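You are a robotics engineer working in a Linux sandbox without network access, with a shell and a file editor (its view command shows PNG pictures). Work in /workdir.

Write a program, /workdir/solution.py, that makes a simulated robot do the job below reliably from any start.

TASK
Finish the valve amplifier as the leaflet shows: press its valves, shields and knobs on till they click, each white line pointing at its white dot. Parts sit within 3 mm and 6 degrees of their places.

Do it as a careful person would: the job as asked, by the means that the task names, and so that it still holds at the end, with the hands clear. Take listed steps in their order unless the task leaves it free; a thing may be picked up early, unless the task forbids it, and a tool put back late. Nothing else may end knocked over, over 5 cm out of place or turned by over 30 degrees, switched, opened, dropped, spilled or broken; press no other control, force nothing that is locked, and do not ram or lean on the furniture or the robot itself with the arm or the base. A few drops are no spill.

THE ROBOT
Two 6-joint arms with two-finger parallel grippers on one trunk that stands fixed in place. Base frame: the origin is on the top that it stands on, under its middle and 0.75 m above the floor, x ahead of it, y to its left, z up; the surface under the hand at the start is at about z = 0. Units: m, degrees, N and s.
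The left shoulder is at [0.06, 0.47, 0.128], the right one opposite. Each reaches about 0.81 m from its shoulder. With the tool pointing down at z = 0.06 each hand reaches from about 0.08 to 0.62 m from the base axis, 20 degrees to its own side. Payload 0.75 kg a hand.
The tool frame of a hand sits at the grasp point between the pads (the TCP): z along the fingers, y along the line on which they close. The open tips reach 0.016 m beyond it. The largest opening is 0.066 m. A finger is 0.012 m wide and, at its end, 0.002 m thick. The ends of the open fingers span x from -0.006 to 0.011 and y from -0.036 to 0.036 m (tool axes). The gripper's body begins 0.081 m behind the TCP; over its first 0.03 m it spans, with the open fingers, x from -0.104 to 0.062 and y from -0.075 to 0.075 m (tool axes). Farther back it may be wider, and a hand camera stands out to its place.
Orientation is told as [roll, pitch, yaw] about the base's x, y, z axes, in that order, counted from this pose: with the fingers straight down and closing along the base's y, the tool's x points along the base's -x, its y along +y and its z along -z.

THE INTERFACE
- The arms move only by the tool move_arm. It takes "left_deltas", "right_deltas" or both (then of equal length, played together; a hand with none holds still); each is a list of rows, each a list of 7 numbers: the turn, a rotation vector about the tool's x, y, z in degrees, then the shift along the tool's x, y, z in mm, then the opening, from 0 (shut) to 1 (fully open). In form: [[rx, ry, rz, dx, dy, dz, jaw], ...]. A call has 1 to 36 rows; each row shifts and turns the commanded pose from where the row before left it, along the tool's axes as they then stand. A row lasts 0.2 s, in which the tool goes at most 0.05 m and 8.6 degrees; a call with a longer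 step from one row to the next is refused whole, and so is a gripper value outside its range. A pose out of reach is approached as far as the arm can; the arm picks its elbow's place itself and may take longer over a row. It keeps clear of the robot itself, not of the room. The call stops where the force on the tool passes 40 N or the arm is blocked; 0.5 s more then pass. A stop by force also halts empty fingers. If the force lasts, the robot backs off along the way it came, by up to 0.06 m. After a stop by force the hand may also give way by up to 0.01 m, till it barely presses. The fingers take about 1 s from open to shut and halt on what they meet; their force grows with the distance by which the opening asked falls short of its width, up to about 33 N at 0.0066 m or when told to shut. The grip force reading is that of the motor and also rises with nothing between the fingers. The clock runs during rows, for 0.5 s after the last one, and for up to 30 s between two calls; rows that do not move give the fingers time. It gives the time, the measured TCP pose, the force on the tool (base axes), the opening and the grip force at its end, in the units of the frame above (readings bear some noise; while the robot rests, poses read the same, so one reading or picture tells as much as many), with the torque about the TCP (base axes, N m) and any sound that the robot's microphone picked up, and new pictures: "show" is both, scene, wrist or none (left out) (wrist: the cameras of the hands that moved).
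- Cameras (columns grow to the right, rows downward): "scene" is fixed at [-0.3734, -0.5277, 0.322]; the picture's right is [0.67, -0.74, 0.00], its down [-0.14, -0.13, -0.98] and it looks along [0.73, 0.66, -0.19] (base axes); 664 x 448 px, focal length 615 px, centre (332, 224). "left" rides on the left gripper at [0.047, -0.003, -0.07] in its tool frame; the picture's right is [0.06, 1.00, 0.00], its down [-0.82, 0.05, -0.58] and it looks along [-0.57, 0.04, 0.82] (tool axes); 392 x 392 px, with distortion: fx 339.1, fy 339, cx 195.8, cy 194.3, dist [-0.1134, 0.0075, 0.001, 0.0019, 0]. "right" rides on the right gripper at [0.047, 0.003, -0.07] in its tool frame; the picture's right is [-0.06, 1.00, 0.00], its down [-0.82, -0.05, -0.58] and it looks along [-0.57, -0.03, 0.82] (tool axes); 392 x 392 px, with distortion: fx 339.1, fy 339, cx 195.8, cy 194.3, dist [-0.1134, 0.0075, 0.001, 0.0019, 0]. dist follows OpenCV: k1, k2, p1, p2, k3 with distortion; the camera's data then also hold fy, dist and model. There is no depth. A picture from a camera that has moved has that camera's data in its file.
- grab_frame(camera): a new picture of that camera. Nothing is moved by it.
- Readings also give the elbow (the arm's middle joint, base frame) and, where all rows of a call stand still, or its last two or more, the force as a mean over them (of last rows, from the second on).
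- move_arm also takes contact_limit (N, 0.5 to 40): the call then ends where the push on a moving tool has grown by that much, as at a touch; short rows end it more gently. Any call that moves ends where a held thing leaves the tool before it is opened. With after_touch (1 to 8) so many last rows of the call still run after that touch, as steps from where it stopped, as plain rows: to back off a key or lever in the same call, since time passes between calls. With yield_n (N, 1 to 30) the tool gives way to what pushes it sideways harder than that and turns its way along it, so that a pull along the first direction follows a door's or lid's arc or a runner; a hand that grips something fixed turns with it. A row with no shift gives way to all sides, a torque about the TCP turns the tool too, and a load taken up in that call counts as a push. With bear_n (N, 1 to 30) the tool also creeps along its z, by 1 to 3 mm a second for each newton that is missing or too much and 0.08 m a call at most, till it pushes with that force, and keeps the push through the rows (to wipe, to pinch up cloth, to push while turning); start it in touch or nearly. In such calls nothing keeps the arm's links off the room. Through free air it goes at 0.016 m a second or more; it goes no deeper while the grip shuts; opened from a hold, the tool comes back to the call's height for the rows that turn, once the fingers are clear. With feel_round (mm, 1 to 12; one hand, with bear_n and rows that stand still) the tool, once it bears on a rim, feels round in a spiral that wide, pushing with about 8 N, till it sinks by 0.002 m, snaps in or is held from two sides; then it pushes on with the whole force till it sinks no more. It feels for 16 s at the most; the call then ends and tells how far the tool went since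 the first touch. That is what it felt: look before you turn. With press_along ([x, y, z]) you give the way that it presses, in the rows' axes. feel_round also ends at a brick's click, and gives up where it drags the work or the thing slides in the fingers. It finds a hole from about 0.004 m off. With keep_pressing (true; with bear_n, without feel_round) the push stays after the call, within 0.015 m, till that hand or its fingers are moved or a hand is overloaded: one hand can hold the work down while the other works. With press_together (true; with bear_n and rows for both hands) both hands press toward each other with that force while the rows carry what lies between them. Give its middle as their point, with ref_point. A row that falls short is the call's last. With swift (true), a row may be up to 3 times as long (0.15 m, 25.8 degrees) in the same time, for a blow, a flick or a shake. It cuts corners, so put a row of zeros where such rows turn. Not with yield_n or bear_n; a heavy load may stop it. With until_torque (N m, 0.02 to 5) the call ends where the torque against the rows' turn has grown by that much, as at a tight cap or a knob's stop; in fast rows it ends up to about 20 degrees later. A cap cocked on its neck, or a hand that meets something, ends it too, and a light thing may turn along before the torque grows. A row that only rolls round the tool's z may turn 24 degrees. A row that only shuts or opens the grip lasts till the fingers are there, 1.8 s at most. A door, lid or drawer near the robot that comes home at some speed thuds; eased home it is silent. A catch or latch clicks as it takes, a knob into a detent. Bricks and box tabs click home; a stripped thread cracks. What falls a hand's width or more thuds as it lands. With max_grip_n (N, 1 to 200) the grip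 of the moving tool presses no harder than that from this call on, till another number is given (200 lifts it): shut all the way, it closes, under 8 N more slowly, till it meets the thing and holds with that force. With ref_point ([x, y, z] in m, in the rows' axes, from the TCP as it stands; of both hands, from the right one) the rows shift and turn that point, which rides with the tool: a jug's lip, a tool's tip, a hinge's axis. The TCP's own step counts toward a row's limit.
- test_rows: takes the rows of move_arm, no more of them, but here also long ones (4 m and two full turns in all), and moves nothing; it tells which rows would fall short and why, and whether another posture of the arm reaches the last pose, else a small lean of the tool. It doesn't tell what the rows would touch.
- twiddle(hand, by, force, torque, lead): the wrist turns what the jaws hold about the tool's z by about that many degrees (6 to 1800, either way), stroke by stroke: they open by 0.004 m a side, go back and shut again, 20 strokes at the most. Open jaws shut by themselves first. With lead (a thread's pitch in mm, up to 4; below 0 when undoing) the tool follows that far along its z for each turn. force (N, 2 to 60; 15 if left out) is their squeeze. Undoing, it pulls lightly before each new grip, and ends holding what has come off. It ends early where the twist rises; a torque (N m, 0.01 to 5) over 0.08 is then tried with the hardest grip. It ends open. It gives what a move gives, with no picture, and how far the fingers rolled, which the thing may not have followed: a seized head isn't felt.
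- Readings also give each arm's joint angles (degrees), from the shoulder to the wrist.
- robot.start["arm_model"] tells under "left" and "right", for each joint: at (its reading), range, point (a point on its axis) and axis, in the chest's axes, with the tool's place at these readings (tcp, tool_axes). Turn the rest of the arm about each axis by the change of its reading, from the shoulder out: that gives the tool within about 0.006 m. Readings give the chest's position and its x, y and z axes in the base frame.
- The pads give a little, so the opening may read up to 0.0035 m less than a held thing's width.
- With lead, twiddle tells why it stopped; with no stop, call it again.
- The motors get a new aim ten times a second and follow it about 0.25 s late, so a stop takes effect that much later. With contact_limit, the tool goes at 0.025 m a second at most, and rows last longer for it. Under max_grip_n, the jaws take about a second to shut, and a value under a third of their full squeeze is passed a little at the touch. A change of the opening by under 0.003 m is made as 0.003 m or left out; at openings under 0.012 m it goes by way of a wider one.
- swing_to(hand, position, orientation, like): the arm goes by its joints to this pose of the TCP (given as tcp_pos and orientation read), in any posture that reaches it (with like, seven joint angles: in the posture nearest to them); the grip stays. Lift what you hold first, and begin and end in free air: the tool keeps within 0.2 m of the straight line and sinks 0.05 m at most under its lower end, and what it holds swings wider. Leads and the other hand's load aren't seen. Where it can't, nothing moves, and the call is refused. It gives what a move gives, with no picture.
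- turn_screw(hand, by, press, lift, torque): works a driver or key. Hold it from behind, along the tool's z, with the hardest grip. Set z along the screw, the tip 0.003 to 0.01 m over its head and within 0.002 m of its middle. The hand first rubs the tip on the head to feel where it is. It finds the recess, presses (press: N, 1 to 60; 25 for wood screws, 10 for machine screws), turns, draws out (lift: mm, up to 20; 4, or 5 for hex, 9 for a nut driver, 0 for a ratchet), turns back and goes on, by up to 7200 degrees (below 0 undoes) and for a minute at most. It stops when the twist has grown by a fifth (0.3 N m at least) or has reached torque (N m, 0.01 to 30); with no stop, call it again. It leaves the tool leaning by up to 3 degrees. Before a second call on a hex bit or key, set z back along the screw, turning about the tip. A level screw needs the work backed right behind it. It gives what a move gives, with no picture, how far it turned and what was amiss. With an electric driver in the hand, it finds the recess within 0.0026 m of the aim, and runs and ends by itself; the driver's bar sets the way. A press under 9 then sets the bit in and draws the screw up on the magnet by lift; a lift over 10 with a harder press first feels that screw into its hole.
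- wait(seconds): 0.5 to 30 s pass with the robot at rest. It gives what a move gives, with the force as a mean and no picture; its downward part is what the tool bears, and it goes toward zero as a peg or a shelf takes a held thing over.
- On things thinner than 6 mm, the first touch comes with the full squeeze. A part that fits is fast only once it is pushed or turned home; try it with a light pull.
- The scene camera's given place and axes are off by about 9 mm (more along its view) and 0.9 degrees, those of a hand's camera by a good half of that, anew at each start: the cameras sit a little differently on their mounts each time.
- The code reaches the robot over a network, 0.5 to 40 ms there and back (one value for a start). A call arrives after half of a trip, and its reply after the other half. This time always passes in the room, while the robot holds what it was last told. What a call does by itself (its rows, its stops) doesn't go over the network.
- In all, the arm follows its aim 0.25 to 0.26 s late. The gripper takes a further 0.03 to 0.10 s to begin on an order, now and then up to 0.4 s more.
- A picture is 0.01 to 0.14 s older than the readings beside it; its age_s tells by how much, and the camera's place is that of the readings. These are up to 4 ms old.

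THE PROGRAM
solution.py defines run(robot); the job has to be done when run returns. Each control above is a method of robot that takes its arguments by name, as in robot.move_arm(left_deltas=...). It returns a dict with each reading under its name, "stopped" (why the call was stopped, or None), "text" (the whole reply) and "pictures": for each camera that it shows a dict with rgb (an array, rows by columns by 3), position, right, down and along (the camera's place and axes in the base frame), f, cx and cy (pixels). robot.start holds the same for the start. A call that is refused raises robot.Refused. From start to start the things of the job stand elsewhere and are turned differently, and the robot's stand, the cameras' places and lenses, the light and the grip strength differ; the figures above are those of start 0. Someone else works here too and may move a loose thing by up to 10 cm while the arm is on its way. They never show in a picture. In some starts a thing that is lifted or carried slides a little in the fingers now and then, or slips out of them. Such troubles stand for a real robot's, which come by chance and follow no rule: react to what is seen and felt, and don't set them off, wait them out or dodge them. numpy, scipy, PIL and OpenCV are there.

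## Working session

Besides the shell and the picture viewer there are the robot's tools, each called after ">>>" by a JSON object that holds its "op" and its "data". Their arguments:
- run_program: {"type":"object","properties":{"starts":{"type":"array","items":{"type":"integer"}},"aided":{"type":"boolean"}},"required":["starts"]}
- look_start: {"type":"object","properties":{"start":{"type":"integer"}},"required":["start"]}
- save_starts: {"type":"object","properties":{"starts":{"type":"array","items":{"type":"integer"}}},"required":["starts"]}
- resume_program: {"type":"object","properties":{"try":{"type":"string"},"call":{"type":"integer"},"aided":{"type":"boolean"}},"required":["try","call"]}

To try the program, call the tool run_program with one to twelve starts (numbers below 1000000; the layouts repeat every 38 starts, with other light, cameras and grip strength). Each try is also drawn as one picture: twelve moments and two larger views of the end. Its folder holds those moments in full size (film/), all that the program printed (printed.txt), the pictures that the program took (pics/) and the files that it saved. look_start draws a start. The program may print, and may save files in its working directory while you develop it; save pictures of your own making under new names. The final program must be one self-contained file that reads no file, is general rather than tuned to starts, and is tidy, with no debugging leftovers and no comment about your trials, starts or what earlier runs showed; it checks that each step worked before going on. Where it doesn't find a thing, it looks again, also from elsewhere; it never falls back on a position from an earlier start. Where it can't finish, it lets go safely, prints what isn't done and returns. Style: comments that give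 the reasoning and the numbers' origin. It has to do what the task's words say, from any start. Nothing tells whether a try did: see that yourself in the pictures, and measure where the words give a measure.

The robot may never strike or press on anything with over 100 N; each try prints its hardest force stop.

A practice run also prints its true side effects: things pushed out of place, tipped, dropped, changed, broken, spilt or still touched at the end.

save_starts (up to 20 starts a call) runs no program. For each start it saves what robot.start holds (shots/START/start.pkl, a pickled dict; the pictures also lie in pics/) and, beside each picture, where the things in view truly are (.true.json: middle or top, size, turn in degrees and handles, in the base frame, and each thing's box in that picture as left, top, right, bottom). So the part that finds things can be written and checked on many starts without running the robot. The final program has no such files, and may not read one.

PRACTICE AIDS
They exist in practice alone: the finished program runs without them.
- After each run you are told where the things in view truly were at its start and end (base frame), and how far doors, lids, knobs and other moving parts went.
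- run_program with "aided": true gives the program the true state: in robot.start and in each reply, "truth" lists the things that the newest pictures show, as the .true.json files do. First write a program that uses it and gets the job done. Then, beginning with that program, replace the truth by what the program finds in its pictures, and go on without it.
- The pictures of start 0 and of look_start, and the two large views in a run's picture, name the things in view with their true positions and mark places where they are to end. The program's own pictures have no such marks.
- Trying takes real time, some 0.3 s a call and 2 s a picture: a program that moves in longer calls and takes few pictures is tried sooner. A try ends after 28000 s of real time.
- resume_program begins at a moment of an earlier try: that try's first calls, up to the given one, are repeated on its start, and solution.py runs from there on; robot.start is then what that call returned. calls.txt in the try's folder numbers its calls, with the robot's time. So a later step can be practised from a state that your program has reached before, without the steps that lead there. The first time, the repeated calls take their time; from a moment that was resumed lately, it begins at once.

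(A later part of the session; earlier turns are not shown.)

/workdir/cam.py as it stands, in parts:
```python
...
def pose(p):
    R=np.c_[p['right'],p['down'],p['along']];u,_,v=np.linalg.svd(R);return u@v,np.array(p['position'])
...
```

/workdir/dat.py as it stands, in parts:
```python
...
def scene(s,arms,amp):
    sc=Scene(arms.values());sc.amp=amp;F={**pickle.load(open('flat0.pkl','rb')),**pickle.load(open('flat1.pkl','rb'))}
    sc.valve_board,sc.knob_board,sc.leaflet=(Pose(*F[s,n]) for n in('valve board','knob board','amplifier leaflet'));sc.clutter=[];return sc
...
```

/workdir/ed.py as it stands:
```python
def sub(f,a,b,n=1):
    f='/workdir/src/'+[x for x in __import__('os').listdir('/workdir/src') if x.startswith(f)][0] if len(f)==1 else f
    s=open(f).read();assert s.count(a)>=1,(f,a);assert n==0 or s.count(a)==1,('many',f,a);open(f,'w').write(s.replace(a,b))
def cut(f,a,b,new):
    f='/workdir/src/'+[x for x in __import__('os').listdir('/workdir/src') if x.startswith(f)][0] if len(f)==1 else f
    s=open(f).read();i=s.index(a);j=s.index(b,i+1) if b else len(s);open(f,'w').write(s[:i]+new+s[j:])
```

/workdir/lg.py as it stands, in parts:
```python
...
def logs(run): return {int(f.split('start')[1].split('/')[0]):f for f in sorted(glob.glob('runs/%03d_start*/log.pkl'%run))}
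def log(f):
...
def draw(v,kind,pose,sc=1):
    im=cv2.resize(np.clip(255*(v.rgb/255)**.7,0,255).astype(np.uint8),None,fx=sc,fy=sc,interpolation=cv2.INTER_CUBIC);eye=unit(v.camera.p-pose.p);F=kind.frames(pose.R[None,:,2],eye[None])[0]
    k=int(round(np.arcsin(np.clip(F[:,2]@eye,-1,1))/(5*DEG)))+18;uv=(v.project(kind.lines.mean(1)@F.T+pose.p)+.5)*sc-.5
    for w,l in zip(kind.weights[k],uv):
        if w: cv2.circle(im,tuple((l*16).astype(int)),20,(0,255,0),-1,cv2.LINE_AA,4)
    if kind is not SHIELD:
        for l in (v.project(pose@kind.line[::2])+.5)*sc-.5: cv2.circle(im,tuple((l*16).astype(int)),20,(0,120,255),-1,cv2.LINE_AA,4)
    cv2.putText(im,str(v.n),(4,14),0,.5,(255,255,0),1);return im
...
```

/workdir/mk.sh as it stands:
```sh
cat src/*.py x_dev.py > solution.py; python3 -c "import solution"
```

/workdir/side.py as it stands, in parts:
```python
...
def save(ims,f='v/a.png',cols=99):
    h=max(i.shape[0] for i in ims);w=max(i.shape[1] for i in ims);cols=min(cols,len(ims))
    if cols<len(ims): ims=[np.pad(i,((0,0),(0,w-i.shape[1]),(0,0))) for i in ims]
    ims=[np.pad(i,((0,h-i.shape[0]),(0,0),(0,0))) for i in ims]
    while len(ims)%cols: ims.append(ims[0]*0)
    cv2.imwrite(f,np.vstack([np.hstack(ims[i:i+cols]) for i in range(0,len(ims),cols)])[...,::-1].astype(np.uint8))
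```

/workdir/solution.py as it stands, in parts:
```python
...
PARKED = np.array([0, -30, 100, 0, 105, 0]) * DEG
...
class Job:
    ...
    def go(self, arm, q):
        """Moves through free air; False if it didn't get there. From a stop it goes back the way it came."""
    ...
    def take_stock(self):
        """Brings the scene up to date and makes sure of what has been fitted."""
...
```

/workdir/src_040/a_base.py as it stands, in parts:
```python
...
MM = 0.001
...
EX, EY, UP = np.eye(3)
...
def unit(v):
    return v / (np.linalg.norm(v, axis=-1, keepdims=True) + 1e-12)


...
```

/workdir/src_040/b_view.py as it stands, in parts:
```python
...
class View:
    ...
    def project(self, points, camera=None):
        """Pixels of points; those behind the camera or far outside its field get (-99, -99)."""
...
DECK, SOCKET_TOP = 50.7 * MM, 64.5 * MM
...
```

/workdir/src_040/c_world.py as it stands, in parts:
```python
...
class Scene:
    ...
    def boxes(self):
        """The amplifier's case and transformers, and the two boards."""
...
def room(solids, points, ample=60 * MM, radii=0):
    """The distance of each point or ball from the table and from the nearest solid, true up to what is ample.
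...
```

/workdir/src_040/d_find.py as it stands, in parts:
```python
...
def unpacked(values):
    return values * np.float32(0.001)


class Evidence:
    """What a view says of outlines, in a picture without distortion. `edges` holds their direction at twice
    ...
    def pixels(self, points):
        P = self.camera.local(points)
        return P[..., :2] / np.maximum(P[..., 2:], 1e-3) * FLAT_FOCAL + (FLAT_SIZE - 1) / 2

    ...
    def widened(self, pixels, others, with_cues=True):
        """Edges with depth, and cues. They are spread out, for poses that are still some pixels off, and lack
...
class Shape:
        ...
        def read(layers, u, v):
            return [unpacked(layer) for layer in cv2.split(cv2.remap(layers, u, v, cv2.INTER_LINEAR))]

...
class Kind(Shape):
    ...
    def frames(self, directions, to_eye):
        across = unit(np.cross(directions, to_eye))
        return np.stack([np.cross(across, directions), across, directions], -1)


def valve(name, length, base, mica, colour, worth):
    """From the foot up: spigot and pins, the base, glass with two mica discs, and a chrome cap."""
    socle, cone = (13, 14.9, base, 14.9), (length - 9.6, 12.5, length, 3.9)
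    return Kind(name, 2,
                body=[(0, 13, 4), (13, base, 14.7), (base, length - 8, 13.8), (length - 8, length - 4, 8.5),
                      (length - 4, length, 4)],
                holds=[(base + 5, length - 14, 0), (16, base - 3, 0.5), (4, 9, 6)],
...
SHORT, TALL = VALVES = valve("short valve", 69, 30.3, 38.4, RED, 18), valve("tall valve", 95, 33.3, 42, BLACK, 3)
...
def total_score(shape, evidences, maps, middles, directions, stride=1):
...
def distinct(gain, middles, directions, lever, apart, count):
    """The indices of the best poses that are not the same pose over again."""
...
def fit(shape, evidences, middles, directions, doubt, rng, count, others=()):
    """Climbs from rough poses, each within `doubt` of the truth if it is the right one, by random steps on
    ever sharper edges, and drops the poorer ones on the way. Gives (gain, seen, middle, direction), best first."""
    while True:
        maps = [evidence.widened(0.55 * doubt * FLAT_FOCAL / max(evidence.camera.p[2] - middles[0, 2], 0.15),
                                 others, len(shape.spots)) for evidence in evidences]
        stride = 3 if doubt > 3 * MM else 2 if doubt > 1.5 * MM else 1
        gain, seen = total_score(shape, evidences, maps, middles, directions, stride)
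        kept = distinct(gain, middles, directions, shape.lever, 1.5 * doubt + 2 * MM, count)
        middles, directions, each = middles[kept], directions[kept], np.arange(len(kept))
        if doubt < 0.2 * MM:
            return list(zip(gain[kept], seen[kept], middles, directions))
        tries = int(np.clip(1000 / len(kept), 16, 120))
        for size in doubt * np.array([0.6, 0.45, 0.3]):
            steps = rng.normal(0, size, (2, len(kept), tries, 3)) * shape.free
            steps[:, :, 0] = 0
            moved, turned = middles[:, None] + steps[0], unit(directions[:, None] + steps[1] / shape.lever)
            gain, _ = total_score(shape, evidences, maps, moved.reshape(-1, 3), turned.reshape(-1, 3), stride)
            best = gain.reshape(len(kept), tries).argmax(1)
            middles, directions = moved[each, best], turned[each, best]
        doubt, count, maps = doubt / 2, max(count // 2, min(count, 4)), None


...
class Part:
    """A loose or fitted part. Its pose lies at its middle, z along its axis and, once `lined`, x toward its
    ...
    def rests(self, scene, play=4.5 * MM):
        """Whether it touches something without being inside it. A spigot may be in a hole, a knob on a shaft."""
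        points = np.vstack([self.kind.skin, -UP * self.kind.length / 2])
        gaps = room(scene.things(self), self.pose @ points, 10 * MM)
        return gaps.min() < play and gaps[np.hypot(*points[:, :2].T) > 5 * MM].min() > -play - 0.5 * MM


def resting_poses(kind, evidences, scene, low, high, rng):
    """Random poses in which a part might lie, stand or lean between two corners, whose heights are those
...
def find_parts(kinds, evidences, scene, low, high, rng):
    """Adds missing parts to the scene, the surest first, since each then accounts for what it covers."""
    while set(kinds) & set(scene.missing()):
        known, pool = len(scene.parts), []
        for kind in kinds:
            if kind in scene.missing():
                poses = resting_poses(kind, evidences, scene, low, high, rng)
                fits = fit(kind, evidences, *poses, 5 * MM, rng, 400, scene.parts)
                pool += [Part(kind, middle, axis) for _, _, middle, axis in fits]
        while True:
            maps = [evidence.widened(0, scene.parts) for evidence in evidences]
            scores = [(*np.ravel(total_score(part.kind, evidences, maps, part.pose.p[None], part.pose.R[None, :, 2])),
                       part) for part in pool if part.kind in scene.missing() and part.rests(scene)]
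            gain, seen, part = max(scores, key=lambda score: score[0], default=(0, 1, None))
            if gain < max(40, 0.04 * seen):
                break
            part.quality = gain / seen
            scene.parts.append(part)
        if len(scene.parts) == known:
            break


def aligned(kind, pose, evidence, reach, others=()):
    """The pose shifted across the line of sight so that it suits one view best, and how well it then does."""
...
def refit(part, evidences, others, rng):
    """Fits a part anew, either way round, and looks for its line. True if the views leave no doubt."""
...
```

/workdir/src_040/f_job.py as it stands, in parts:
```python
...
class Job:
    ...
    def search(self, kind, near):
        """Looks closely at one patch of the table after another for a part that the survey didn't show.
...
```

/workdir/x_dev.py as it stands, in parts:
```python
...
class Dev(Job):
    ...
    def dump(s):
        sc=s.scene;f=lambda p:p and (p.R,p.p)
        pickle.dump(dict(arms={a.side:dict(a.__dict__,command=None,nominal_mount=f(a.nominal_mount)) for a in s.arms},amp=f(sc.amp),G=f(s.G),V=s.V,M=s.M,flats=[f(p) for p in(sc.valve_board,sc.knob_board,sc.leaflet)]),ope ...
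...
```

```bash
cd /workdir && cat src/*.py x_dev.py > solution.py && cat >> solution.py <<'E'
def _adv(s,step): raise KeyboardInterrupt
def run(robot):
    j=Dev(robot)
    for a in j.arms: j.go(a,PARKED)
    j.take_stock();j.dump()
E
python3 -c "import solution"; cat t64.py | head -40; grep -h "tall valve" runs/038_start40/log.txt | head -20
```

```text
# planner with and without heaps, for valves near them (also shifted toward them)
exec(open('lg.py').read())
import sys,time
np.set_printoptions(precision=0,suppress=True,linewidth=200)
rng=np.random.default_rng(0)
def plan(arms,sc,part,step):
    goal=goal_place(sc.amp,*step);stops=[];t0=time.time()
    for level in range(3):
        if level==1: stops=free_holes(sc,part)
        elif level==2: stops+=level_places(sc,part,False,lambda p:True,rng)
        pl=plan_move(arms,sc.solids(part),part,goal,stops,rng)
        if pl.cost<5.5+level*4: break
    return pl,time.time()-t0
for run,s in eval(sys.argv[1]):
    arms,sc,V=log(logs(run)[s]);S=[v for v in V if v.tag=='survey'][:32];sc.parts=next(v.parts for v in V[S[-1].n:] if len(v.parts)==9)
    for a in arms.values(): a.barred=[]
    h=find_heaps([Evidence(v,sc.boxes()) for v in S],sc)[0]
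    part=min((p for p in sc.parts if p.kind in VALVES),key=lambda p:h.distance(p.pose@p.kind.skin).min());p0=part.pose
    for trial in range(2):
        if trial:
            for _ in range(3000):
                part.pose=Pose(turn(UP*rng.uniform(0,7))@p0.R,p0.p+heading(rng.uniform(0,7))*rng.uniform(0,.1));pts=part.pose@part.kind.skin
                if .002<h.distance(pts).min()<.012 and min(x.distance(pts).min() for x in sc.robot+sc.things(part))>.003: break
        sc.fence();o=[]
        for heaps in ([],[h]):
            sc.heaps=heaps;pl,t=plan(list(arms.values()),sc,part,(part.kind,0 if part.kind is SHORT else 2))
            if pl.grip is None: o.append('NONE');continue
            tool=part.pose@grip_poses(pl.grip)
            o.append('c%.1f r%.1f h%.0f p%.0f %s body %.0f fing %d (%.0fs)'%(pl.cost,pl.room/MM,(pl.grip[0]+part.kind.length/2)/MM,pl.grip[2]/DEG,'UP' if pl.place.pose.R[2,2]>.9 else 'LIE',(h.distance(tool@HAND_BALLS[:,:3])-HAND_BALLS[:,3]).min()/MM,(h.distance(tool@fingers(.036))<0).sum(),t))
        print(run,s,part.kind.name,part.pose.p/MM,'gap %.0f'%(h.distance(part.pose@part.kind.skin).min()/MM),' | '.join(o),flush=True)
 405  59 examine tall valve [367. 129.  15.] n 8 q0.13 f461  e0.1,-0.0,0.4 t89/91 
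1009 145 examine tall valve [367. 129.  16.] n 7 q0.13 f425  e0.2,-0.0,1.0 t90/91 
1256 175 examine tall valve [367. 129.  16.] n 4 q0.15 f310  e0.2,0.0,0.9 t89/91 
1278 179 plan tall valve left c19.5 r1.5 h74 b13 p88 roll14 g2.0 > LIE [168. 215.  15.] cpu 223
1327 183 examine tall valve [474. 342.  17.] n 4 q0.19 f490  e2.8,-1.0,1.7 t89/91 
1350 187 plan tall valve left c6.0 r4.8 h45 b5 p46 roll90 g7.0 > UP [262. 298.  58.] cpu 240
1446 197 examine tall valve [262. 298.  58.] n 4 q0.26 f473 l0.46 e2.0,0.3,0.4 t0/0 y-1.3 
1446 197 plan tall valve left c0.0 r5.5 h55 b1 p-0 roll180 g5.5 > GOAL [288.  24.  99.] cpu 251
1552 209 examine tall valve [367. 129.  16.] n 4 q0.15 f276  e0.2,-0.2,0.6 t89/91 
1575 213 plan tall valve left c19.5 r1.4 h77 b13 p88 roll0 g1.9 > LIE [429. 331.  15.] cpu 296
1693 223 examine tall valve [428. 332.  17.] n 4 q0.17 f440  e2.2,-0.4,1.5 t90/91 
1711 227 plan tall valve left c6.4 r4.8 h43 b5 p41 roll90 g5.5 > UP [261. 298.  58.] cpu 315
1807 237 examine tall valve [261. 297.  58.] n 4 q0.27 f455 l0.34 e1.9,0.8,0.1 t0/0 y-1.2 
1807 237 plan tall valve left c0.2 r5.3 h79 b5 p-7 roll176 g5.3 > GOAL [239.  24.  99.] cpu 323
```

>>> {"op": "run_program", "data": {"starts": [116], "aided": true}}

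```text
start 116: the program ran to its end; ended at 1100 s after 450 calls; force stops 0; side effects: none; picture: runs/041_start116/film.png
truly, at the start (base frame, m): valve amplifier middle [0.313, 0.022, 0.051], turned -180.0 degrees; short valve middle [0.242, 0.382, 0.015], turned 179.0 degrees; short valve middle [0.255, 0.185, 0.02], turned -49.0 degrees; tall valve middle [0.471, 0.342, 0.015], turned 5.0 degrees; tall valve middle [0.366, 0.129, 0.015], turned 90.0 degrees; valve shield middle [0.345, -0.128, 0.046], turned -90.0 degrees; valve shield middle [0.323, -0.192, 0.027], turned 87.0 degrees; pointer knob middle [0.198, -0.164, 0.011], turned -89.0 degrees; pointer knob middle [0.283, -0.146, 0.017], turned 170.0 degrees; pointer knob middle [0.262, -0.198, 0.017], turned 89.0 degrees; knob board middle [0.295, -0.162, 0.004], turned -90.0 degrees; valve board middle [0.295, 0.265, 0.012], turned -90.0 degrees; red plug middle [0.262, -0.291, 0.007], turned 90.0 degrees; red patch lead middle [0.392, -0.312, 0.003]; red plug middle [0.262, -0.333, 0.007], turned 90.0 degrees; amplifier leaflet middle [0.578, 0.03, 0.133], turned -84.0 degrees
truly, at the end (base frame, m): valve amplifier middle [0.313, 0.022, 0.051], turned -180.0 degrees; short valve middle [0.242, 0.382, 0.015], turned 179.0 degrees; short valve middle [0.255, 0.185, 0.02], turned -49.0 degrees; tall valve middle [0.471, 0.342, 0.015], turned 5.0 degrees; valve shield middle [0.345, -0.128, 0.046], turned -90.0 degrees; valve shield middle [0.323, -0.192, 0.027], turned 87.0 degrees; pointer knob middle [0.198, -0.164, 0.011], turned -89.0 degrees; pointer knob middle [0.283, -0.146, 0.017], turned 170.0 degrees; pointer knob middle [0.262, -0.198, 0.017], turned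 89.0 degrees; red patch lead middle [0.392, -0.312, 0.003]; green patch lead middle [0.392, -0.394, 0.003]; synthesizer tune knob middle [0.358, -0.496, 0.064], turned to 135.0 degrees (shut 0.0, open 270.0); synthesizer speed knob middle [0.358, -0.552, 0.064], turned to 135.0 degrees (shut 0.0, open 270.0); red plug middle [0.262, -0.333, 0.007], turned 90.0 degrees; green plug middle [0.262, -0.374, 0.007], turned 90.0 degrees; red plug middle [0.262, -0.291, 0.007], turned 90.0 degrees
truly, parts that move: synthesizer tune knob turns from 0 (shut) to 270 (open) degrees: 135 at the start, 135 to 135 on the way, 135 at the end; synthesizer speed knob turns from 0 (shut) to 270 (open) degrees: 135 at the start, 135 to 135 on the way, 135 at the end; synthesizer decay knob turns from 0 (shut) to 270 (open) degrees: 135 at the start, 135 to 135 on the way, 135 at the end; synthesizer level knob turns from 0 (shut) to 270 (open) degrees: 135 at the start, 135 to 135 on the way, 135 at the end
```

```bash
cd /workdir && cat runs/041_start116/log.txt | cut -c1-160; cat lg.py; cat t21.py
```

```text
 189  19 cal [0.31 0.02 0.  ] cpu 8
 371  55 examine short valve [244. 382.  16.] n 4 q0.16 f461  e3.1,0.5,0.7 t92/92 
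 371  55 search
 486  77 examine tall valve [263.  49.  86.] n 4 q-0.06 f24  e-103.4,-79.7,70.8 t52/91 GONE
 559  91 examine tall valve [367. 130.  15.] n 8 q0.05 f305  e0.1,0.4,0.1 t90/91 GONE
1100 193 searched ['tall valve']
1100 193 survey [1, 1, 1] sho105:0.17 tal90:0.15 sho92:0.16 shi90:0.34 shi1:0.33 kno1:0.31 kno2:0.29 kno88:0.32 MISSING cpu 130
exec(open('dat.py').read())
KN={k.name:k for k in SH.values()}
def logs(run): return {int(f.split('start')[1].split('/')[0]):f for f in sorted(glob.glob('runs/%03d_start*/log.pkl'%run))}
def log(f):
    D=pickle.load(open(f,'rb'));arms=aload(D['arms']);sc=Scene(arms.values());P=lambda x:x and Pose(*x)
    sc.amp=P(D['amp']);sc.valve_board,sc.knob_board,sc.leaflet=map(P,D['flats']);sc.clutter=[];sc.surveyed=True;G=P(D['G']);V=[]
    for n,d in enumerate(D['V']):
        v=View(arms[d['side']],d['q'],dict(d['pic'],rgb=cv2.imdecode(d['pic']['jpg'],1)),d['width']);v.n=n+1;v.tag=d['tag'];v.kind=KN.get(d['part']);v.held=P(d['held']);v.truth=d['truth'];v.G=G
        v.parts=[]
        for k,R,p in d['parts']: q=Part(KN[k],p,R[:,2]);q.pose=Pose(R,p);v.parts.append(q)
        V.append(v)
    return arms,sc,V
def draw(v,kind,pose,sc=1):
    im=cv2.resize(np.clip(255*(v.rgb/255)**.7,0,255).astype(np.uint8),None,fx=sc,fy=sc,interpolation=cv2.INTER_CUBIC);eye=unit(v.camera.p-pose.p);F=kind.frames(pose.R[None,:,2],eye[None])[0]
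    k=int(round(np.arcsin(np.clip(F[:,2]@eye,-1,1))/(5*DEG)))+18;uv=(v.project(kind.lines.mean(1)@F.T+pose.p)+.5)*sc-.5
    for w,l in zip(kind.weights[k],uv):
        if w: cv2.circle(im,tuple((l*16).astype(int)),20,(0,255,0),-1,cv2.LINE_AA,4)
    if kind is not SHIELD:
        for l in (v.project(pose@kind.line[::2])+.5)*sc-.5: cv2.circle(im,tuple((l*16).astype(int)),20,(0,120,255),-1,cv2.LINE_AA,4)
    cv2.putText(im,str(v.n),(4,14),0,.5,(255,255,0),1);return im
def tr(v,kind,pose):
    T=[t for t in v.truth if SH.get(t['name']) is kind]
    if not T: return None
    t=min(T,key=lambda t:np.linalg.norm(v.G@np.array(t['centre'])-pose.p));return v.G@np.array(t['centre']),t['tilt'],yaw_of(v.G)+(t['yaw']-(135 if kind is KNOB else 90))*DEG
import sys
exec(open('lg.py').read())
f=logs(int(sys.argv[1]))[int(sys.argv[2])];arms,sc,V=log(f);ims=[]
for n in map(int,sys.argv[3:]):
    v=V[n-1];im=np.clip(255*(v.rgb/255)**.8,0,255).astype(np.uint8);cv2.putText(im,'%d %s'%(n,v.tag),(4,14),0,.5,(255,255,0),1);ims.append(im)
save(ims,cols=4)
```

```bash
cd /workdir && cat > t70.py <<'E'
exec(open('lg.py').read())
np.set_printoptions(precision=2,suppress=True,linewidth=200)
arms,sc,V=log(logs(41)[116]);rng=np.random.default_rng(0)
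X=V[83:91];E=[Evidence(v,sc.boxes()) for v in X]
part=Part(TALL,np.array([.367,.130,.015]),EX);refit(part,E,[],rng);print(part.pose.p,part.pose.R[:,2],part.quality)
ims=[]
for v,e in zip(X,E):
    g,s=total_score(TALL,[e],[e.widened(0,[])],part.pose.p[None],part.pose.R[None,:,2]);sp=TALL.spots;TALL.spots=()
    g2,s2=total_score(TALL,[e],[e.widened(0,[])],part.pose.p[None],part.pose.R[None,:,2]);TALL.spots=sp
    print(v.n,g,s,g/s,'edges',g2,s2,g2/s2,'aligned',aligned(TALL,part.pose,e,1.5*MM)[1])
    c=v.project(part.pose.p).astype(int);im=draw(v,TALL,part.pose,2);raw=cv2.resize(v.rgb,None,fx=2,fy=2,interpolation=cv2.INTER_CUBIC)
    cut=lambda im:cv2.getRectSubPix(im,(340,340),(2.*c[0],2.*c[1]))
    ce=e.pixels(part.pose.p);ed=cv2.resize(np.dstack([np.clip(np.linalg.norm(unpacked(e.edges),axis=-1)*255,0,255).astype(np.uint8)]*3),None,fx=2,fy=2)
    ims+=[cut(raw),cv2.getRectSubPix(ed,(340,340),(2.*ce[0],2.*ce[1]))]
save(ims,cols=4)
E
OMP_NUM_THREADS=1 python3 t70.py
```

```text
[0.37 0.13 0.02] [-1.    0.02  0.02] 0.049260570357932965
84 [-13.56] [405.28] [-0.03] edges [-22.51] [343.93] [-0.07] aligned -0.01792512080892117
85 [7.65] [513.53] [0.01] edges [-31.96] [410.79] [-0.08] aligned 0.06988987246851301
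86 [73.28] [461.65] [0.16] edges [34.23] [362.92] [0.09] aligned 0.1504728793024959
87 [28.95] [516.6] [0.06] edges [-14.92] [405.04] [-0.04] aligned 0.06898073658872285
88 [-24.98] [421.78] [-0.06] edges [-30.3] [357.1] [-0.08] aligned -0.04741225245904607
89 [17.96] [426.58] [0.04] edges [-15.14] [338.41] [-0.04] aligned 0.07003403389969166
90 [65.2] [475.17] [0.14] edges [25.38] [375.07] [0.07] aligned 0.12978562745024125
91 [26.62] [356.07] [0.07] edges [-8.41] [269.34] [-0.03] aligned 0.07128858601734257
```

View /workdir/v/a.png

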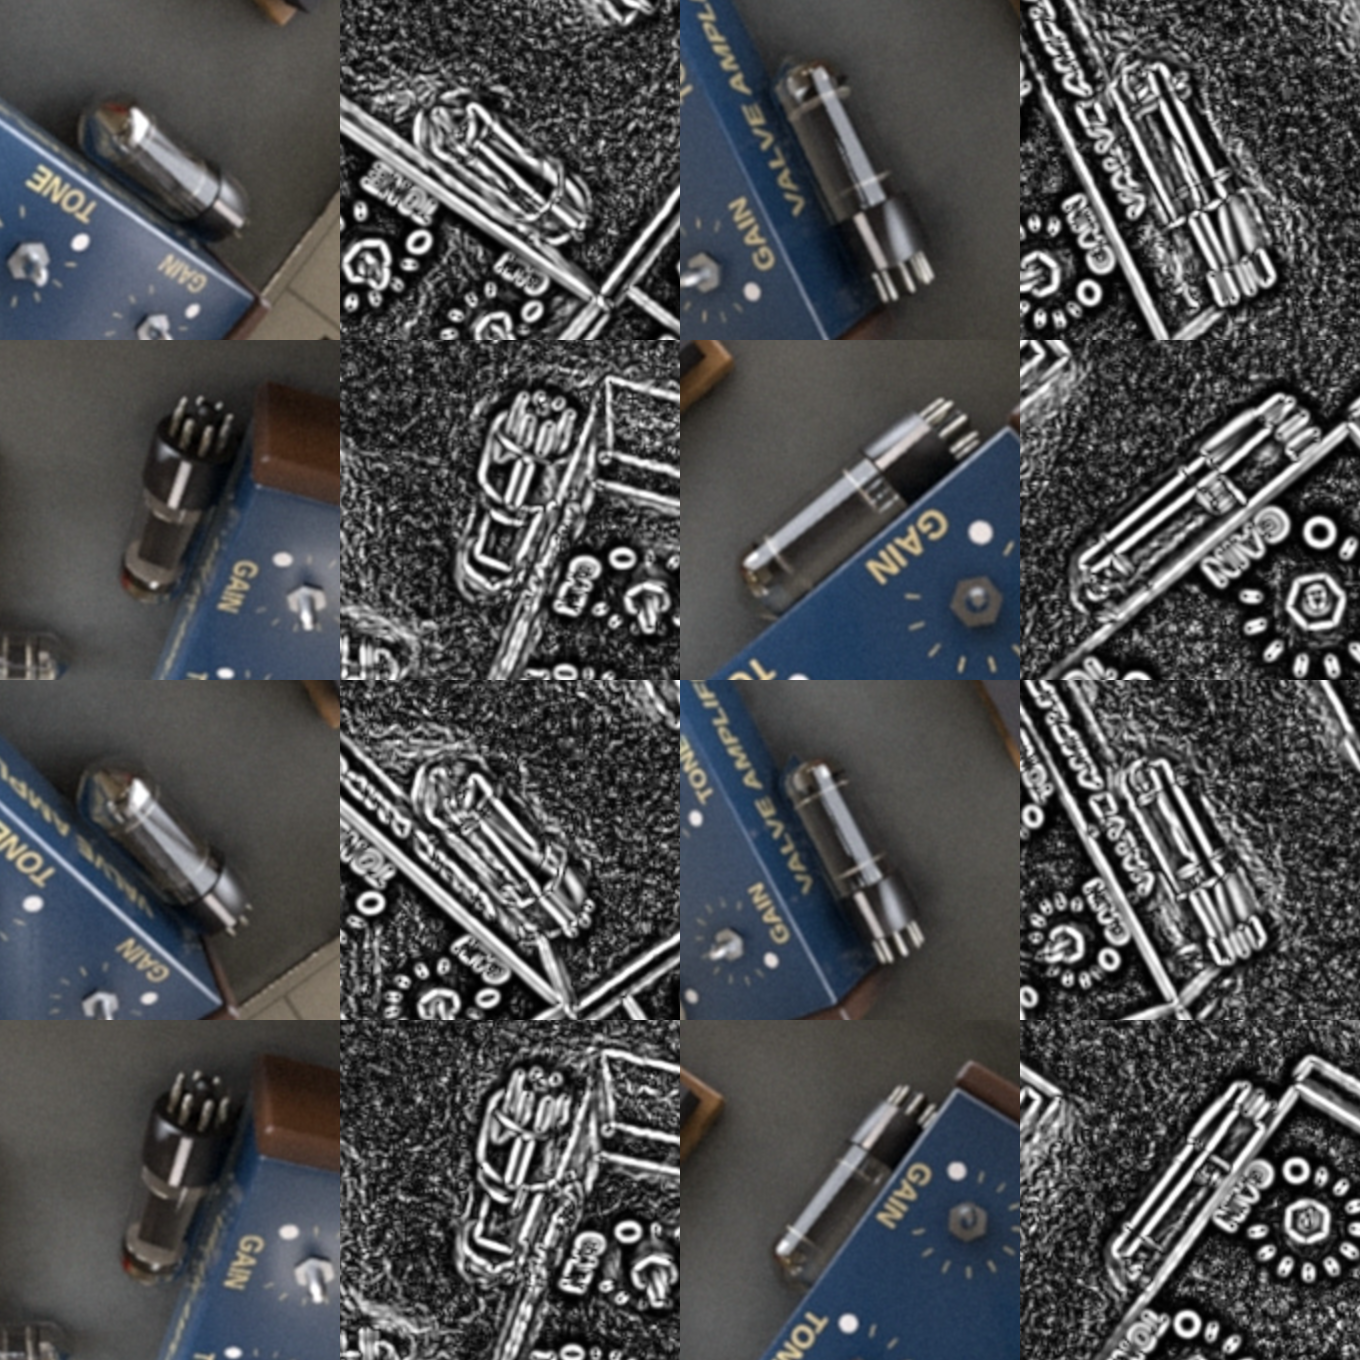

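```bash
cd /workdir && cat > t71.py <<'E'
import glob,re,numpy as np
R=[]
for f in sorted(glob.glob('runs/03[3-8]_start*/log.txt')+glob.glob('runs/041_start*/log.txt')):
    for l in open(f):
        m=re.search(r'examine (.*?) \[.*?\] n (\d+) q(\S+) f(\S+) (?:l\S+)? ?(?:e(\S+),(\S+),(\S+) t(\d+)/(\d+))?',l)
        if m:
            e=np.linalg.norm([float(x) for x in m.group(5,6,7)]) if m.group(5) else -1
            R.append((m.group(1),int(m.group(2)),float(m.group(3)),float(m.group(4)),e,'GONE' in l,f[5:-8],l.split()[1]))
for k in ('short valve','tall valve','shield','knob'):
    T=[r for r in R if r[0]==k and 0<=r[4]<8];F=[r for r in R if r[0]==k and not 0<=r[4]<8]
    print(k,len(T),'true q pct',np.percentile([r[2] for r in T],[0,1,5,25,50]),'margin',np.percentile([r[3] for r in T],[0,1,5,25,50]))
    print('  lowest true',[(r[2],r[3],r[1],r[6],r[7]) for r in sorted(T,key=lambda r:r[2])[:6]])
    print('  false',[(r[2],int(r[3]),r[1],round(r[4]),r[5]) for r in sorted(F,key=lambda r:-r[2])[:24]])
E
python3 t71.py; sed -n 266,288p src/d_find.py; grep -ho "pre[0-9.-]*" runs/03[3-8]_start*/log.txt | sed 's/pre//' | grep . | sort -n | awk '{a[NR]=$1} END{print NR; for(i=1;i<=40;i++) printf "%s ",a[i]; print ""; print a[int(NR/2)]}'
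```

```text
short valve 249 true q pct [0.13 0.14 0.16 0.2  0.24] margin [235.   323.96 383.6  489.   569.  ]
  lowest true [(0.13, 504.0, 4, '034_start14', '55'), (0.14, 566.0, 4, '033_start12', '83'), (0.14, 515.0, 4, '035_start8', '115'), (0.14, 576.0, 4, '037_start24', '79'), (0.14, 556.0, 4, '038_start46', '98'), (0.14, 614.0, 4, '038_start46', '107')]
  false [(0.23, 49, 6, 155, True), (0.02, 78, 4, 53, True), (0.0, 377, 5, 68, True), (-0.06, 233, 4, 62, True), (-0.1, 28, 4, 297, True), (-0.11, 44, 4, 300, True), (-0.12, 117, 4, 277, True), (-0.13, 59, 4, 226, True), (-0.13, 98, 4, 191, True), (-0.14, 170, 4, 41, True), (-0.21, 142, 4, 103, True), (-0.21, 89, 4, 49, True), (-0.22, 28, 4, 187, True), (-0.24, 141, 4, 63, True), (-0.27, 158, 4, 84, True), (-0.29, 194, 4, 92, True)]
tall valve 267 true q pct [0.05 0.11 0.12 0.15 0.19] margin [230.   249.64 305.9  397.   469.  ]
  lowest true [(0.05, 305.0, 8, '041_start116', '91'), (0.1, 340.0, 8, '038_start59', '59'), (0.11, 700.0, 8, '035_start28', '121'), (0.11, 647.0, 8, '035_start7', '169'), (0.11, 562.0, 8, '036_start20', '119'), (0.11, 649.0, 8, '036_start20', '132')]
  false [(0.03, 158, 4, 78, True), (0.03, 556, 8, 25, True), (0.02, 193, 4, 79, True), (0.01, 204, 4, 14, True), (0.01, 171, 4, 97, True), (0.01, 200, 4, 78, True), (-0.0, 178, 4, 92, True), (-0.03, 96, 4, 209, True), (-0.05, 37, 4, 127, True), (-0.06, 24, 4, 149, True)]
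shield 206 true q pct [0.14   0.1505 0.19   0.25   0.29  ] margin [ 52.    55.05  75.25 121.25 162.5 ]
  lowest true [(0.14, 89.0, 8, '036_start16', '184'), (0.14, 189.0, 4, '036_start8', '182'), (0.15, 108.0, 5, '037_start23', '181'), (0.16, 142.0, 4, '037_start23', '175'), (0.17, 63.0, 4, '037_start23', '155'), (0.18, 93.0, 4, '036_start15', '167')]
  false []
knob 286 true q pct [0.09   0.1485 0.18   0.26   0.29  ] margin [  0.     0.85  45.25  95.   125.  ]
  lowest true [(0.09, 95.0, 8, '035_start7', '282'), (0.13, 77.0, 5, '035_start7', '64'), (0.14, 62.0, 4, '033_start8', '326'), (0.15, 94.0, 5, '038_start48', '230'), (0.16, 49.0, 4, '033_start12', '194'), (0.16, 67.0, 4, '033_start12', '218')]
  false [(0.16, 6, 8, 72, True), (0.13, 26, 8, 277, True), (0.12, 8, 8, 150, True), (0.12, 10, 8, 151, True), (0.11, 65, 8, 277, True), (0.11, 39, 8, 142, True), (0.11, 17, 8, 138, True), (0.1, 7, 8, 97, True), (0.1, 1, 8, 155, True), (0.08, 44, 8, 170, True), (0.03, 1, 4, 239, True), (0.03, 1, 8, 142, True), (0.03, 8, 7, 150, True), (0.02, 10, 4, 165, True), (0.02, 9, 4, 132, True), (0.0, 0, 4, 51, True), (-0.13, 20, 4, 92, True), (-0.31, 3, 4, 63, True)]
        near = np.flatnonzero(np.maximum(np.abs(x), np.abs(y)) < 0.6 * z + 1.5 * shape.lever)
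        for chunk in np.array_split(near, len(near) // 700 + 1) if len(near) else []:
            more = shape.score(evidence.camera, picture, middles[chunk], directions[chunk], stride)
            gain[chunk] += more[0]
            seen[chunk] += more[1]
    return gain, seen


def distinct(gain, middles, directions, lever, apart, count):
    """The indices of the best poses that are not the same pose over again."""
    keys, kept = np.c_[middles, directions * lever], []
    left = np.argsort(-gain)[:200 * count]
    while len(left) and len(kept) < count:
        kept.append(left[0])
        left = left[np.sum((keys[left] - keys[left[0]]) ** 2, axis=1) > apart ** 2]
    return kept


def fit(shape, evidences, middles, directions, doubt, rng, count, others=()):
    """Climbs from rough poses, each within `doubt` of the truth if it is the right one, by random steps on
    ever sharper edges, and drops the poorer ones on the way. Gives (gain, seen, middle, direction), best first."""
    while True:
        maps = [evidence.widened(0.55 * doubt * FLAT_FOCAL / max(evidence.camera.p[2] - middles[0, 2], 0.15),
891
-0.36 -0.33 -0.32 -0.32 -0.32 -0.03 -0.01 -0.01 -0.00 0.00 0.00 0.00 0.00 0.00 0.01 0.01 0.01 0.02 0.02 0.02 0.02 0.03 0.03 0.03 0.04 0.04 0.04 0.06 0.06 0.06 0.06 0.07 0.07 0.07 0.07 0.07 0.08 0.08 0.08 0.08 
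0.24
```

```bash
cd /workdir && cat > t72.py <<'E'
exec(open('lg.py').read())
np.set_printoptions(precision=0,suppress=True,linewidth=200)
arms,sc,V=log(logs(41)[116]);rng=np.random.default_rng(0)
sc.parts=V[-1].parts
S=[v for v in V if v.tag=='survey' and v.arm.side=='left'];y=sc.amp.p[1]
def best(views,low,high,kind=TALL):
    E=[Evidence(v,sc.boxes()) for v in views]
    poses=resting_poses(kind,E,sc,low,high,rng)
    if not len(poses[0]): return 'none'
    fits=fit(kind,E,*poses,5*MM,rng,400,sc.parts)
    return ' | '.join('%s g%.0f s%.0f q%.2f%s'%(m/MM,g,s,g/s,'' if Part(kind,m,a).rests(sc) else ' x') for g,s,m,a in fits[:3])
print('survey',best(S,(0.08,y+.05,0),(.54,y+.45,8*MM)))
R=[v for v in V if v.tag=='search']
patches=sorted([np.array([x,y+k*.15,0]) for x in(.17,.31,.45) for k in range(-3,4)],key=lambda p:np.linalg.norm(p-[.3,y+.18,0]))
for i,p in enumerate(patches): print(p/MM,best(R[6*i:6*i+6],p-[.11,.11,0],p+[.11,.11,DECK]),flush=True)
E
OMP_NUM_THREADS=1 python3 t72.py
```

```text
survey [329.  90.   4.] g72 s711 q0.10 x | [384.  84.  19.] g69 s524 q0.13 x | [313. 103.   1.] g67 s980 q0.07 x
[310. 172.   0.] [332.  93.  13.] g77 s779 q0.10 x | [368. 125.  16.] g75 s2039 q0.04 | [343.  92.  16.] g73 s720 q0.10 x
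[310. 322.   0.] [399. 473.  62.] g-0 s495 q-0.00 x | [301. 310.   6.] g-4 s960 q-0.00 x | [396. 457.  73.] g-14 s629 q-0.02 x
[170. 172.   0.] [287.  99.  29.] g59 s911 q0.07 x | [246.  79.  25.] g44 s559 q0.08 x | [271.  99.  28.] g43 s881 q0.05 x
[450. 172.   0.] [366. 128.  15.] g194 s2534 q0.08 | [367. 127.  19.] g141 s2495 q0.06 | [367. 127.  16.] g130 s2467 q0.05
[170. 322.   0.] [237. 288.   3.] g29 s931 q0.03 x | [302. 219.  94.] g21 s140 q0.15 x | [312. 238.  95.] g14 s124 q0.11 x
[310.  22.   0.] [396.  17.  32.] g191 s972 q0.20 x | [334.  15.  31.] g179 s1074 q0.17 x | [274.  17.  31.] g172 s1098 q0.16 x
[450. 322.   0.] [532. 217.  87.] g54 s354 q0.15 x | [534. 218. 105.] g49 s428 q0.11 x | [518. 223.  75.] g41 s821 q0.05 x
[170.  22.   0.] [287.  17.  36.] g190 s926 q0.20 x | [233.  16.  32.] g182 s1033 q0.18 x | [304.  15.  41.] g179 s943 q0.19 x
[450.  22.   0.] [390.  15.  32.] g176 s1068 q0.16 x | [403.  26.  35.] g175 s1150 q0.15 x | [402.  32.  34.] g173 s1139 q0.15 x
[310. 472.   0.] [243. 327.  54.] g-4 s464 q-0.01 | [234. 326.  47.] g-32 s453 q-0.07 | [344. 588. 100.] g-114 s1196 q-0.10 x
[170. 472.   0.] [306. 590.  70.] g10 s157 q0.07 x | [310. 590.  76.] g9 s132 q0.07 x | [ 45. 612.  80.] g8 s57 q0.15 x
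[450. 472.   0.] [363. 463.  21.] g-207 s2043 q-0.10 x | [333. 487.  24.] g-223 s1745 q-0.13 | [359. 467.  29.] g-234 s1951 q-0.12 x
[ 310. -128.    0.] [252. -50.  53.] g48 s726 q0.07 x | [410. -30.  54.] g46 s676 q0.07 x | [250. -55.  37.] g38 s561 q0.07 x
[ 170. -128.    0.] [268. -38.  76.] g62 s368 q0.17 x | [253. -37.  71.] g56 s296 q0.19 x | [277. -40.  81.] g53 s518 q0.10 x
[ 450. -128.    0.] [545. -50.  37.] g117 s498 q0.24 x | [556. -55.  55.] g111 s495 q0.23 x | [552. -53.  48.] g111 s503 q0.22 x
[ 310. -278.    0.] [ 195. -403.   81.] g26 s192 q0.14 x | [ 452. -170.   97.] g15 s351 q0.04 x | [ 183. -388.   86.] g4 s60 q0.06 x
[ 170. -278.    0.] [ 290. -320.    3.] g-52 s1149 q-0.05 x | [ 289. -345.    9.] g-70 s1086 q-0.06 x | [ 286. -361.    7.] g-72 s1127 q-0.06 x
[ 450. -278.    0.] [ 534. -164.   38.] g54 s474 q0.11 x | [ 512. -150.   14.] g48 s572 q0.08 x | [ 516. -139.   27.] g46 s496 q0.09 x
[ 310. -428.    0.] [ 305. -571.   53.] g95 s1457 q0.06 x | [ 304. -571.   55.] g78 s1392 q0.06 x | [ 301. -568.   62.] g70 s1394 q0.05 x
[ 170. -428.    0.] [ 234. -538.   51.] g117 s1047 q0.11 x | [ 235. -508.   54.] g95 s1816 q0.05 x | [ 235. -532.   52.] g87 s1088 q0.08 x
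[ 450. -428.    0.] [ 302. -467.   73.] g74 s927 q0.08 x | [ 305. -468.   72.] g65 s1007 q0.06 x | [ 568. -557.   82.] g41 s786 q0.05 x
```

```bash
cd /workdir && python3 - <<'E'
import sys; sys.path.insert(0,'/workdir')
from ed import *
sub('d','''        across = unit(np.cross(directions, to_eye))
        return np.stack([np.cross(across, directions), across, directions], -1)
''','''        across = unit(np.cross(directions, to_eye))
        return np.stack([np.cross(across, directions), across, directions], -1)

    def sunk(self, solids, middles, directions):
        """How deep each pose lies in the table or a solid, with three balls for the part less its spigot."""
        radius = min(self.radius, self.length / 2)
        foot = min(low for low, _, out in self.body * MM if out > radius / 2)
        heights = np.linspace(foot + radius, self.length / 2 - radius, 3)[:, None, None]
        return -room(solids, middles + heights * directions, radius, radius).min(0)
''')
sub('d','def fit(shape, evidences, middles, directions, doubt, rng, count, others=()):','def fit(shape, evidences, middles, directions, doubt, rng, count, others=(), solids=()):')
sub('d','''        kept = distinct(gain, middles, directions, shape.lever, 1.5 * doubt + 2 * MM, count)
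''','''        if solids:
            # Inside a thing, a wrong pose would hide most of the outline that speaks against it.
            gain[shape.sunk(solids, middles, directions) > doubt + 5 * MM] = -1e6
        kept = distinct(gain, middles, directions, shape.lever, 1.5 * doubt + 2 * MM, count)
''')
sub('d','5 * MM, rng, 400, scene.parts)','5 * MM, rng, 400, scene.parts, scene.boxes())')
E
sed -i 's/fits=fit(kind,E,\*poses,5\*MM,rng,400,sc.parts)/fits=fit(kind,E,*poses,5*MM,rng,400,sc.parts,sc.boxes())/' t72.py; head -20 dat.py | cut -c1-200; sh mk.sh; OMP_NUM_THREADS=1 python3 t72.py
```

```text
exec(open('side.py').read())
FILES={int(f.split('start')[1].split('/')[0]):f for f in sorted(glob.glob('runs/02[23]_start*/data.pkl'))}
def data(s):
    D=pickle.load(open(FILES[s],'rb'));arms=aload(D['arms']);amp=Pose(*D['amp']);V=[]
    if '022_' in FILES[s] or '023_' in FILES[s]:
        for a in arms.values(): a.errors=a.errors+np.eye(17)[8]*0.0007
    for v in D['V']:
        w=vload(arms,v);w.tag=v['tag'];V.append(w)
    t=[t for t in D['truth'] if t['name']=='valve amplifier'][0]
    G=amp@flat_pose(*t['centre'][:2],t['yaw']*DEG).inv()
    for t in D['truth']+D['P']: t['c']=G@np.array(t['centre']) if 'centre' in t else None
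    return arms,amp,V,D['P'],D['truth']
def crop(v,p,half=0.06,n=240):
    z=unit(p-v.camera.p);R=axes_from(z,v.camera.R[:,0]);g=p+square(n,2*half/n)@R.T
    return np.clip(cv2.remap(v.rgb,v.project(g).astype(np.float32),None,cv2.INTER_CUBIC),0,255).astype(np.uint8)
SH={'short valve':SHORT,'tall valve':TALL,'valve shield':SHIELD,'pointer knob':KNOB}
def overlay(v,sh,p,a,half,n=240):
    im=crop(v,p,half,n);R=axes_from(unit(p-v.camera.p),v.camera.R[:,0]);eye=unit(v.camera.p-p);F=sh.frames(a[None],eye[None])[0]
    k=int(round(np.arcsin(np.clip(F[:,2]@eye,-1,1))/(5*DEG)))+18;L=sh.lines@F.T+p;Q=(L-v.camera.p)@R;uv=Q[...,:2]/Q[...,2:]*np.linalg.norm(p-v.camera.p)/(2*half/n)+(n-1)/2
    for w,l in zip(sh.weights[k],uv):
survey [366. 124.  22.] g55 s2218 q0.02 | [366. 126.  25.] g26 s2318 q0.01 | [365. 127.  19.] g25 s2301 q0.01
[310. 172.   0.] [368. 125.  17.] g76 s2041 q0.04 | [367. 123.  22.] g61 s2021 q0.03 | [297.  42.  72.] g34 s946 q0.04 x
[310. 322.   0.] [399. 473.  62.] g-0 s495 q-0.00 x | [396. 457.  73.] g-14 s633 q-0.02 x | [431. 214.  94.] g-23 s575 q-0.04 x
[170. 172.   0.] [298. 239. 101.] g17 s589 q0.03 x | [238.  49.  95.] g-16 s581 q-0.03 | [311. 127.  46.] g-37 s1383 q-0.03
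[450. 172.   0.] [367. 129.  13.] g178 s2587 q0.07 | [366. 127.  19.] g144 s2501 q0.06 | [366. 130.  15.] g129 s2601 q0.05
[170. 322.   0.] [303. 219.  94.] g25 s126 q0.20 x | [309. 237.  95.] g14 s146 q0.10 x | [293. 223.  97.] g12 s241 q0.05 x
[310.  22.   0.] [366. 128.  15.] g75 s1465 q0.05 | [406. 125.  19.] g15 s900 q0.02 | [365. 127.  16.] g14 s1420 q0.01
[450. 322.   0.] [395. 467.  79.] g23 s625 q0.04 x | [382. 479.  66.] g20 s523 q0.04 x | [396. 472.  66.] g14 s551 q0.03 x
[170.  22.   0.] [306. 130.  64.] g27 s295 q0.09 | [316. 129.  71.] g21 s171 q0.12 | [311. 137.  68.] g18 s209 q0.09 x
[450.  22.   0.] [366. 127.  16.] g181 s1283 q0.14 | [367. 128.  16.] g105 s1461 q0.07 | [342. 125.  19.] g83 s717 q0.12
[310. 472.   0.] [243. 327.  54.] g-4 s464 q-0.01 | [234. 326.  47.] g-32 s453 q-0.07 | [344. 588. 100.] g-114 s1196 q-0.10 x
[170. 472.   0.] [306. 590.  70.] g10 s157 q0.07 x | [310. 590.  76.] g9 s132 q0.07 x | [ 45. 612.  80.] g8 s57 q0.15 x
[450. 472.   0.] [333. 487.  24.] g-224 s1743 q-0.13 | [359. 466.  30.] g-240 s1955 q-0.12 | [366. 460.  32.] g-248 s2026 q-0.12
[ 310. -128.    0.] [391.  -1.  87.] g21 s287 q0.07 x | [423.   8.  66.] g17 s78 q0.22 | [385.  -6.  99.] g17 s288 q0.06
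[ 170. -128.    0.] [231.   5.  90.] g12 s354 q0.03 | [231.  -5.  93.] g-7 s569 q-0.01 | [266.  -4. 100.] g-17 s335 q-0.05
[ 450. -128.    0.] [399.   8.  82.] g-1 s812 q-0.00 x | [377.  -5.  90.] g-11 s707 q-0.02 | [397.  -1. 100.] g-44 s1058 q-0.04
[ 310. -278.    0.] [ 195. -403.   81.] g26 s192 q0.14 x | [ 452. -170.   97.] g15 s351 q0.04 x | [ 188. -400.   73.] g0 s283 q0.00 x
[ 170. -278.    0.] [ 286. -341.   15.] g-94 s1227 q-0.08 | [ 287. -338.   16.] g-97 s1198 q-0.08 | [ 288. -360.   28.] g-118 s1269 q-0.09
[ 450. -278.    0.] [ 489. -135.   95.] g5 s556 q0.01 x | [ 529. -154.   99.] g-5 s740 q-0.01 x | [ 481. -136.   85.] g-8 s562 q-0.01 x
[ 310. -428.    0.] [ 305. -571.   53.] g95 s1457 q0.06 x | [ 304. -571.   55.] g78 s1392 q0.06 x | [ 301. -568.   62.] g70 s1394 q0.05 x
[ 170. -428.    0.] [ 234. -538.   50.] g111 s1056 q0.10 x | [ 235. -538.   55.] g91 s1074 q0.09 x | [ 235. -533.   52.] g86 s1079 q0.08 x
[ 450. -428.    0.] [ 302. -467.   73.] g74 s927 q0.08 x | [ 305. -468.   72.] g65 s1007 q0.06 x | [ 568. -557.   82.] g41 s786 q0.05 x
```

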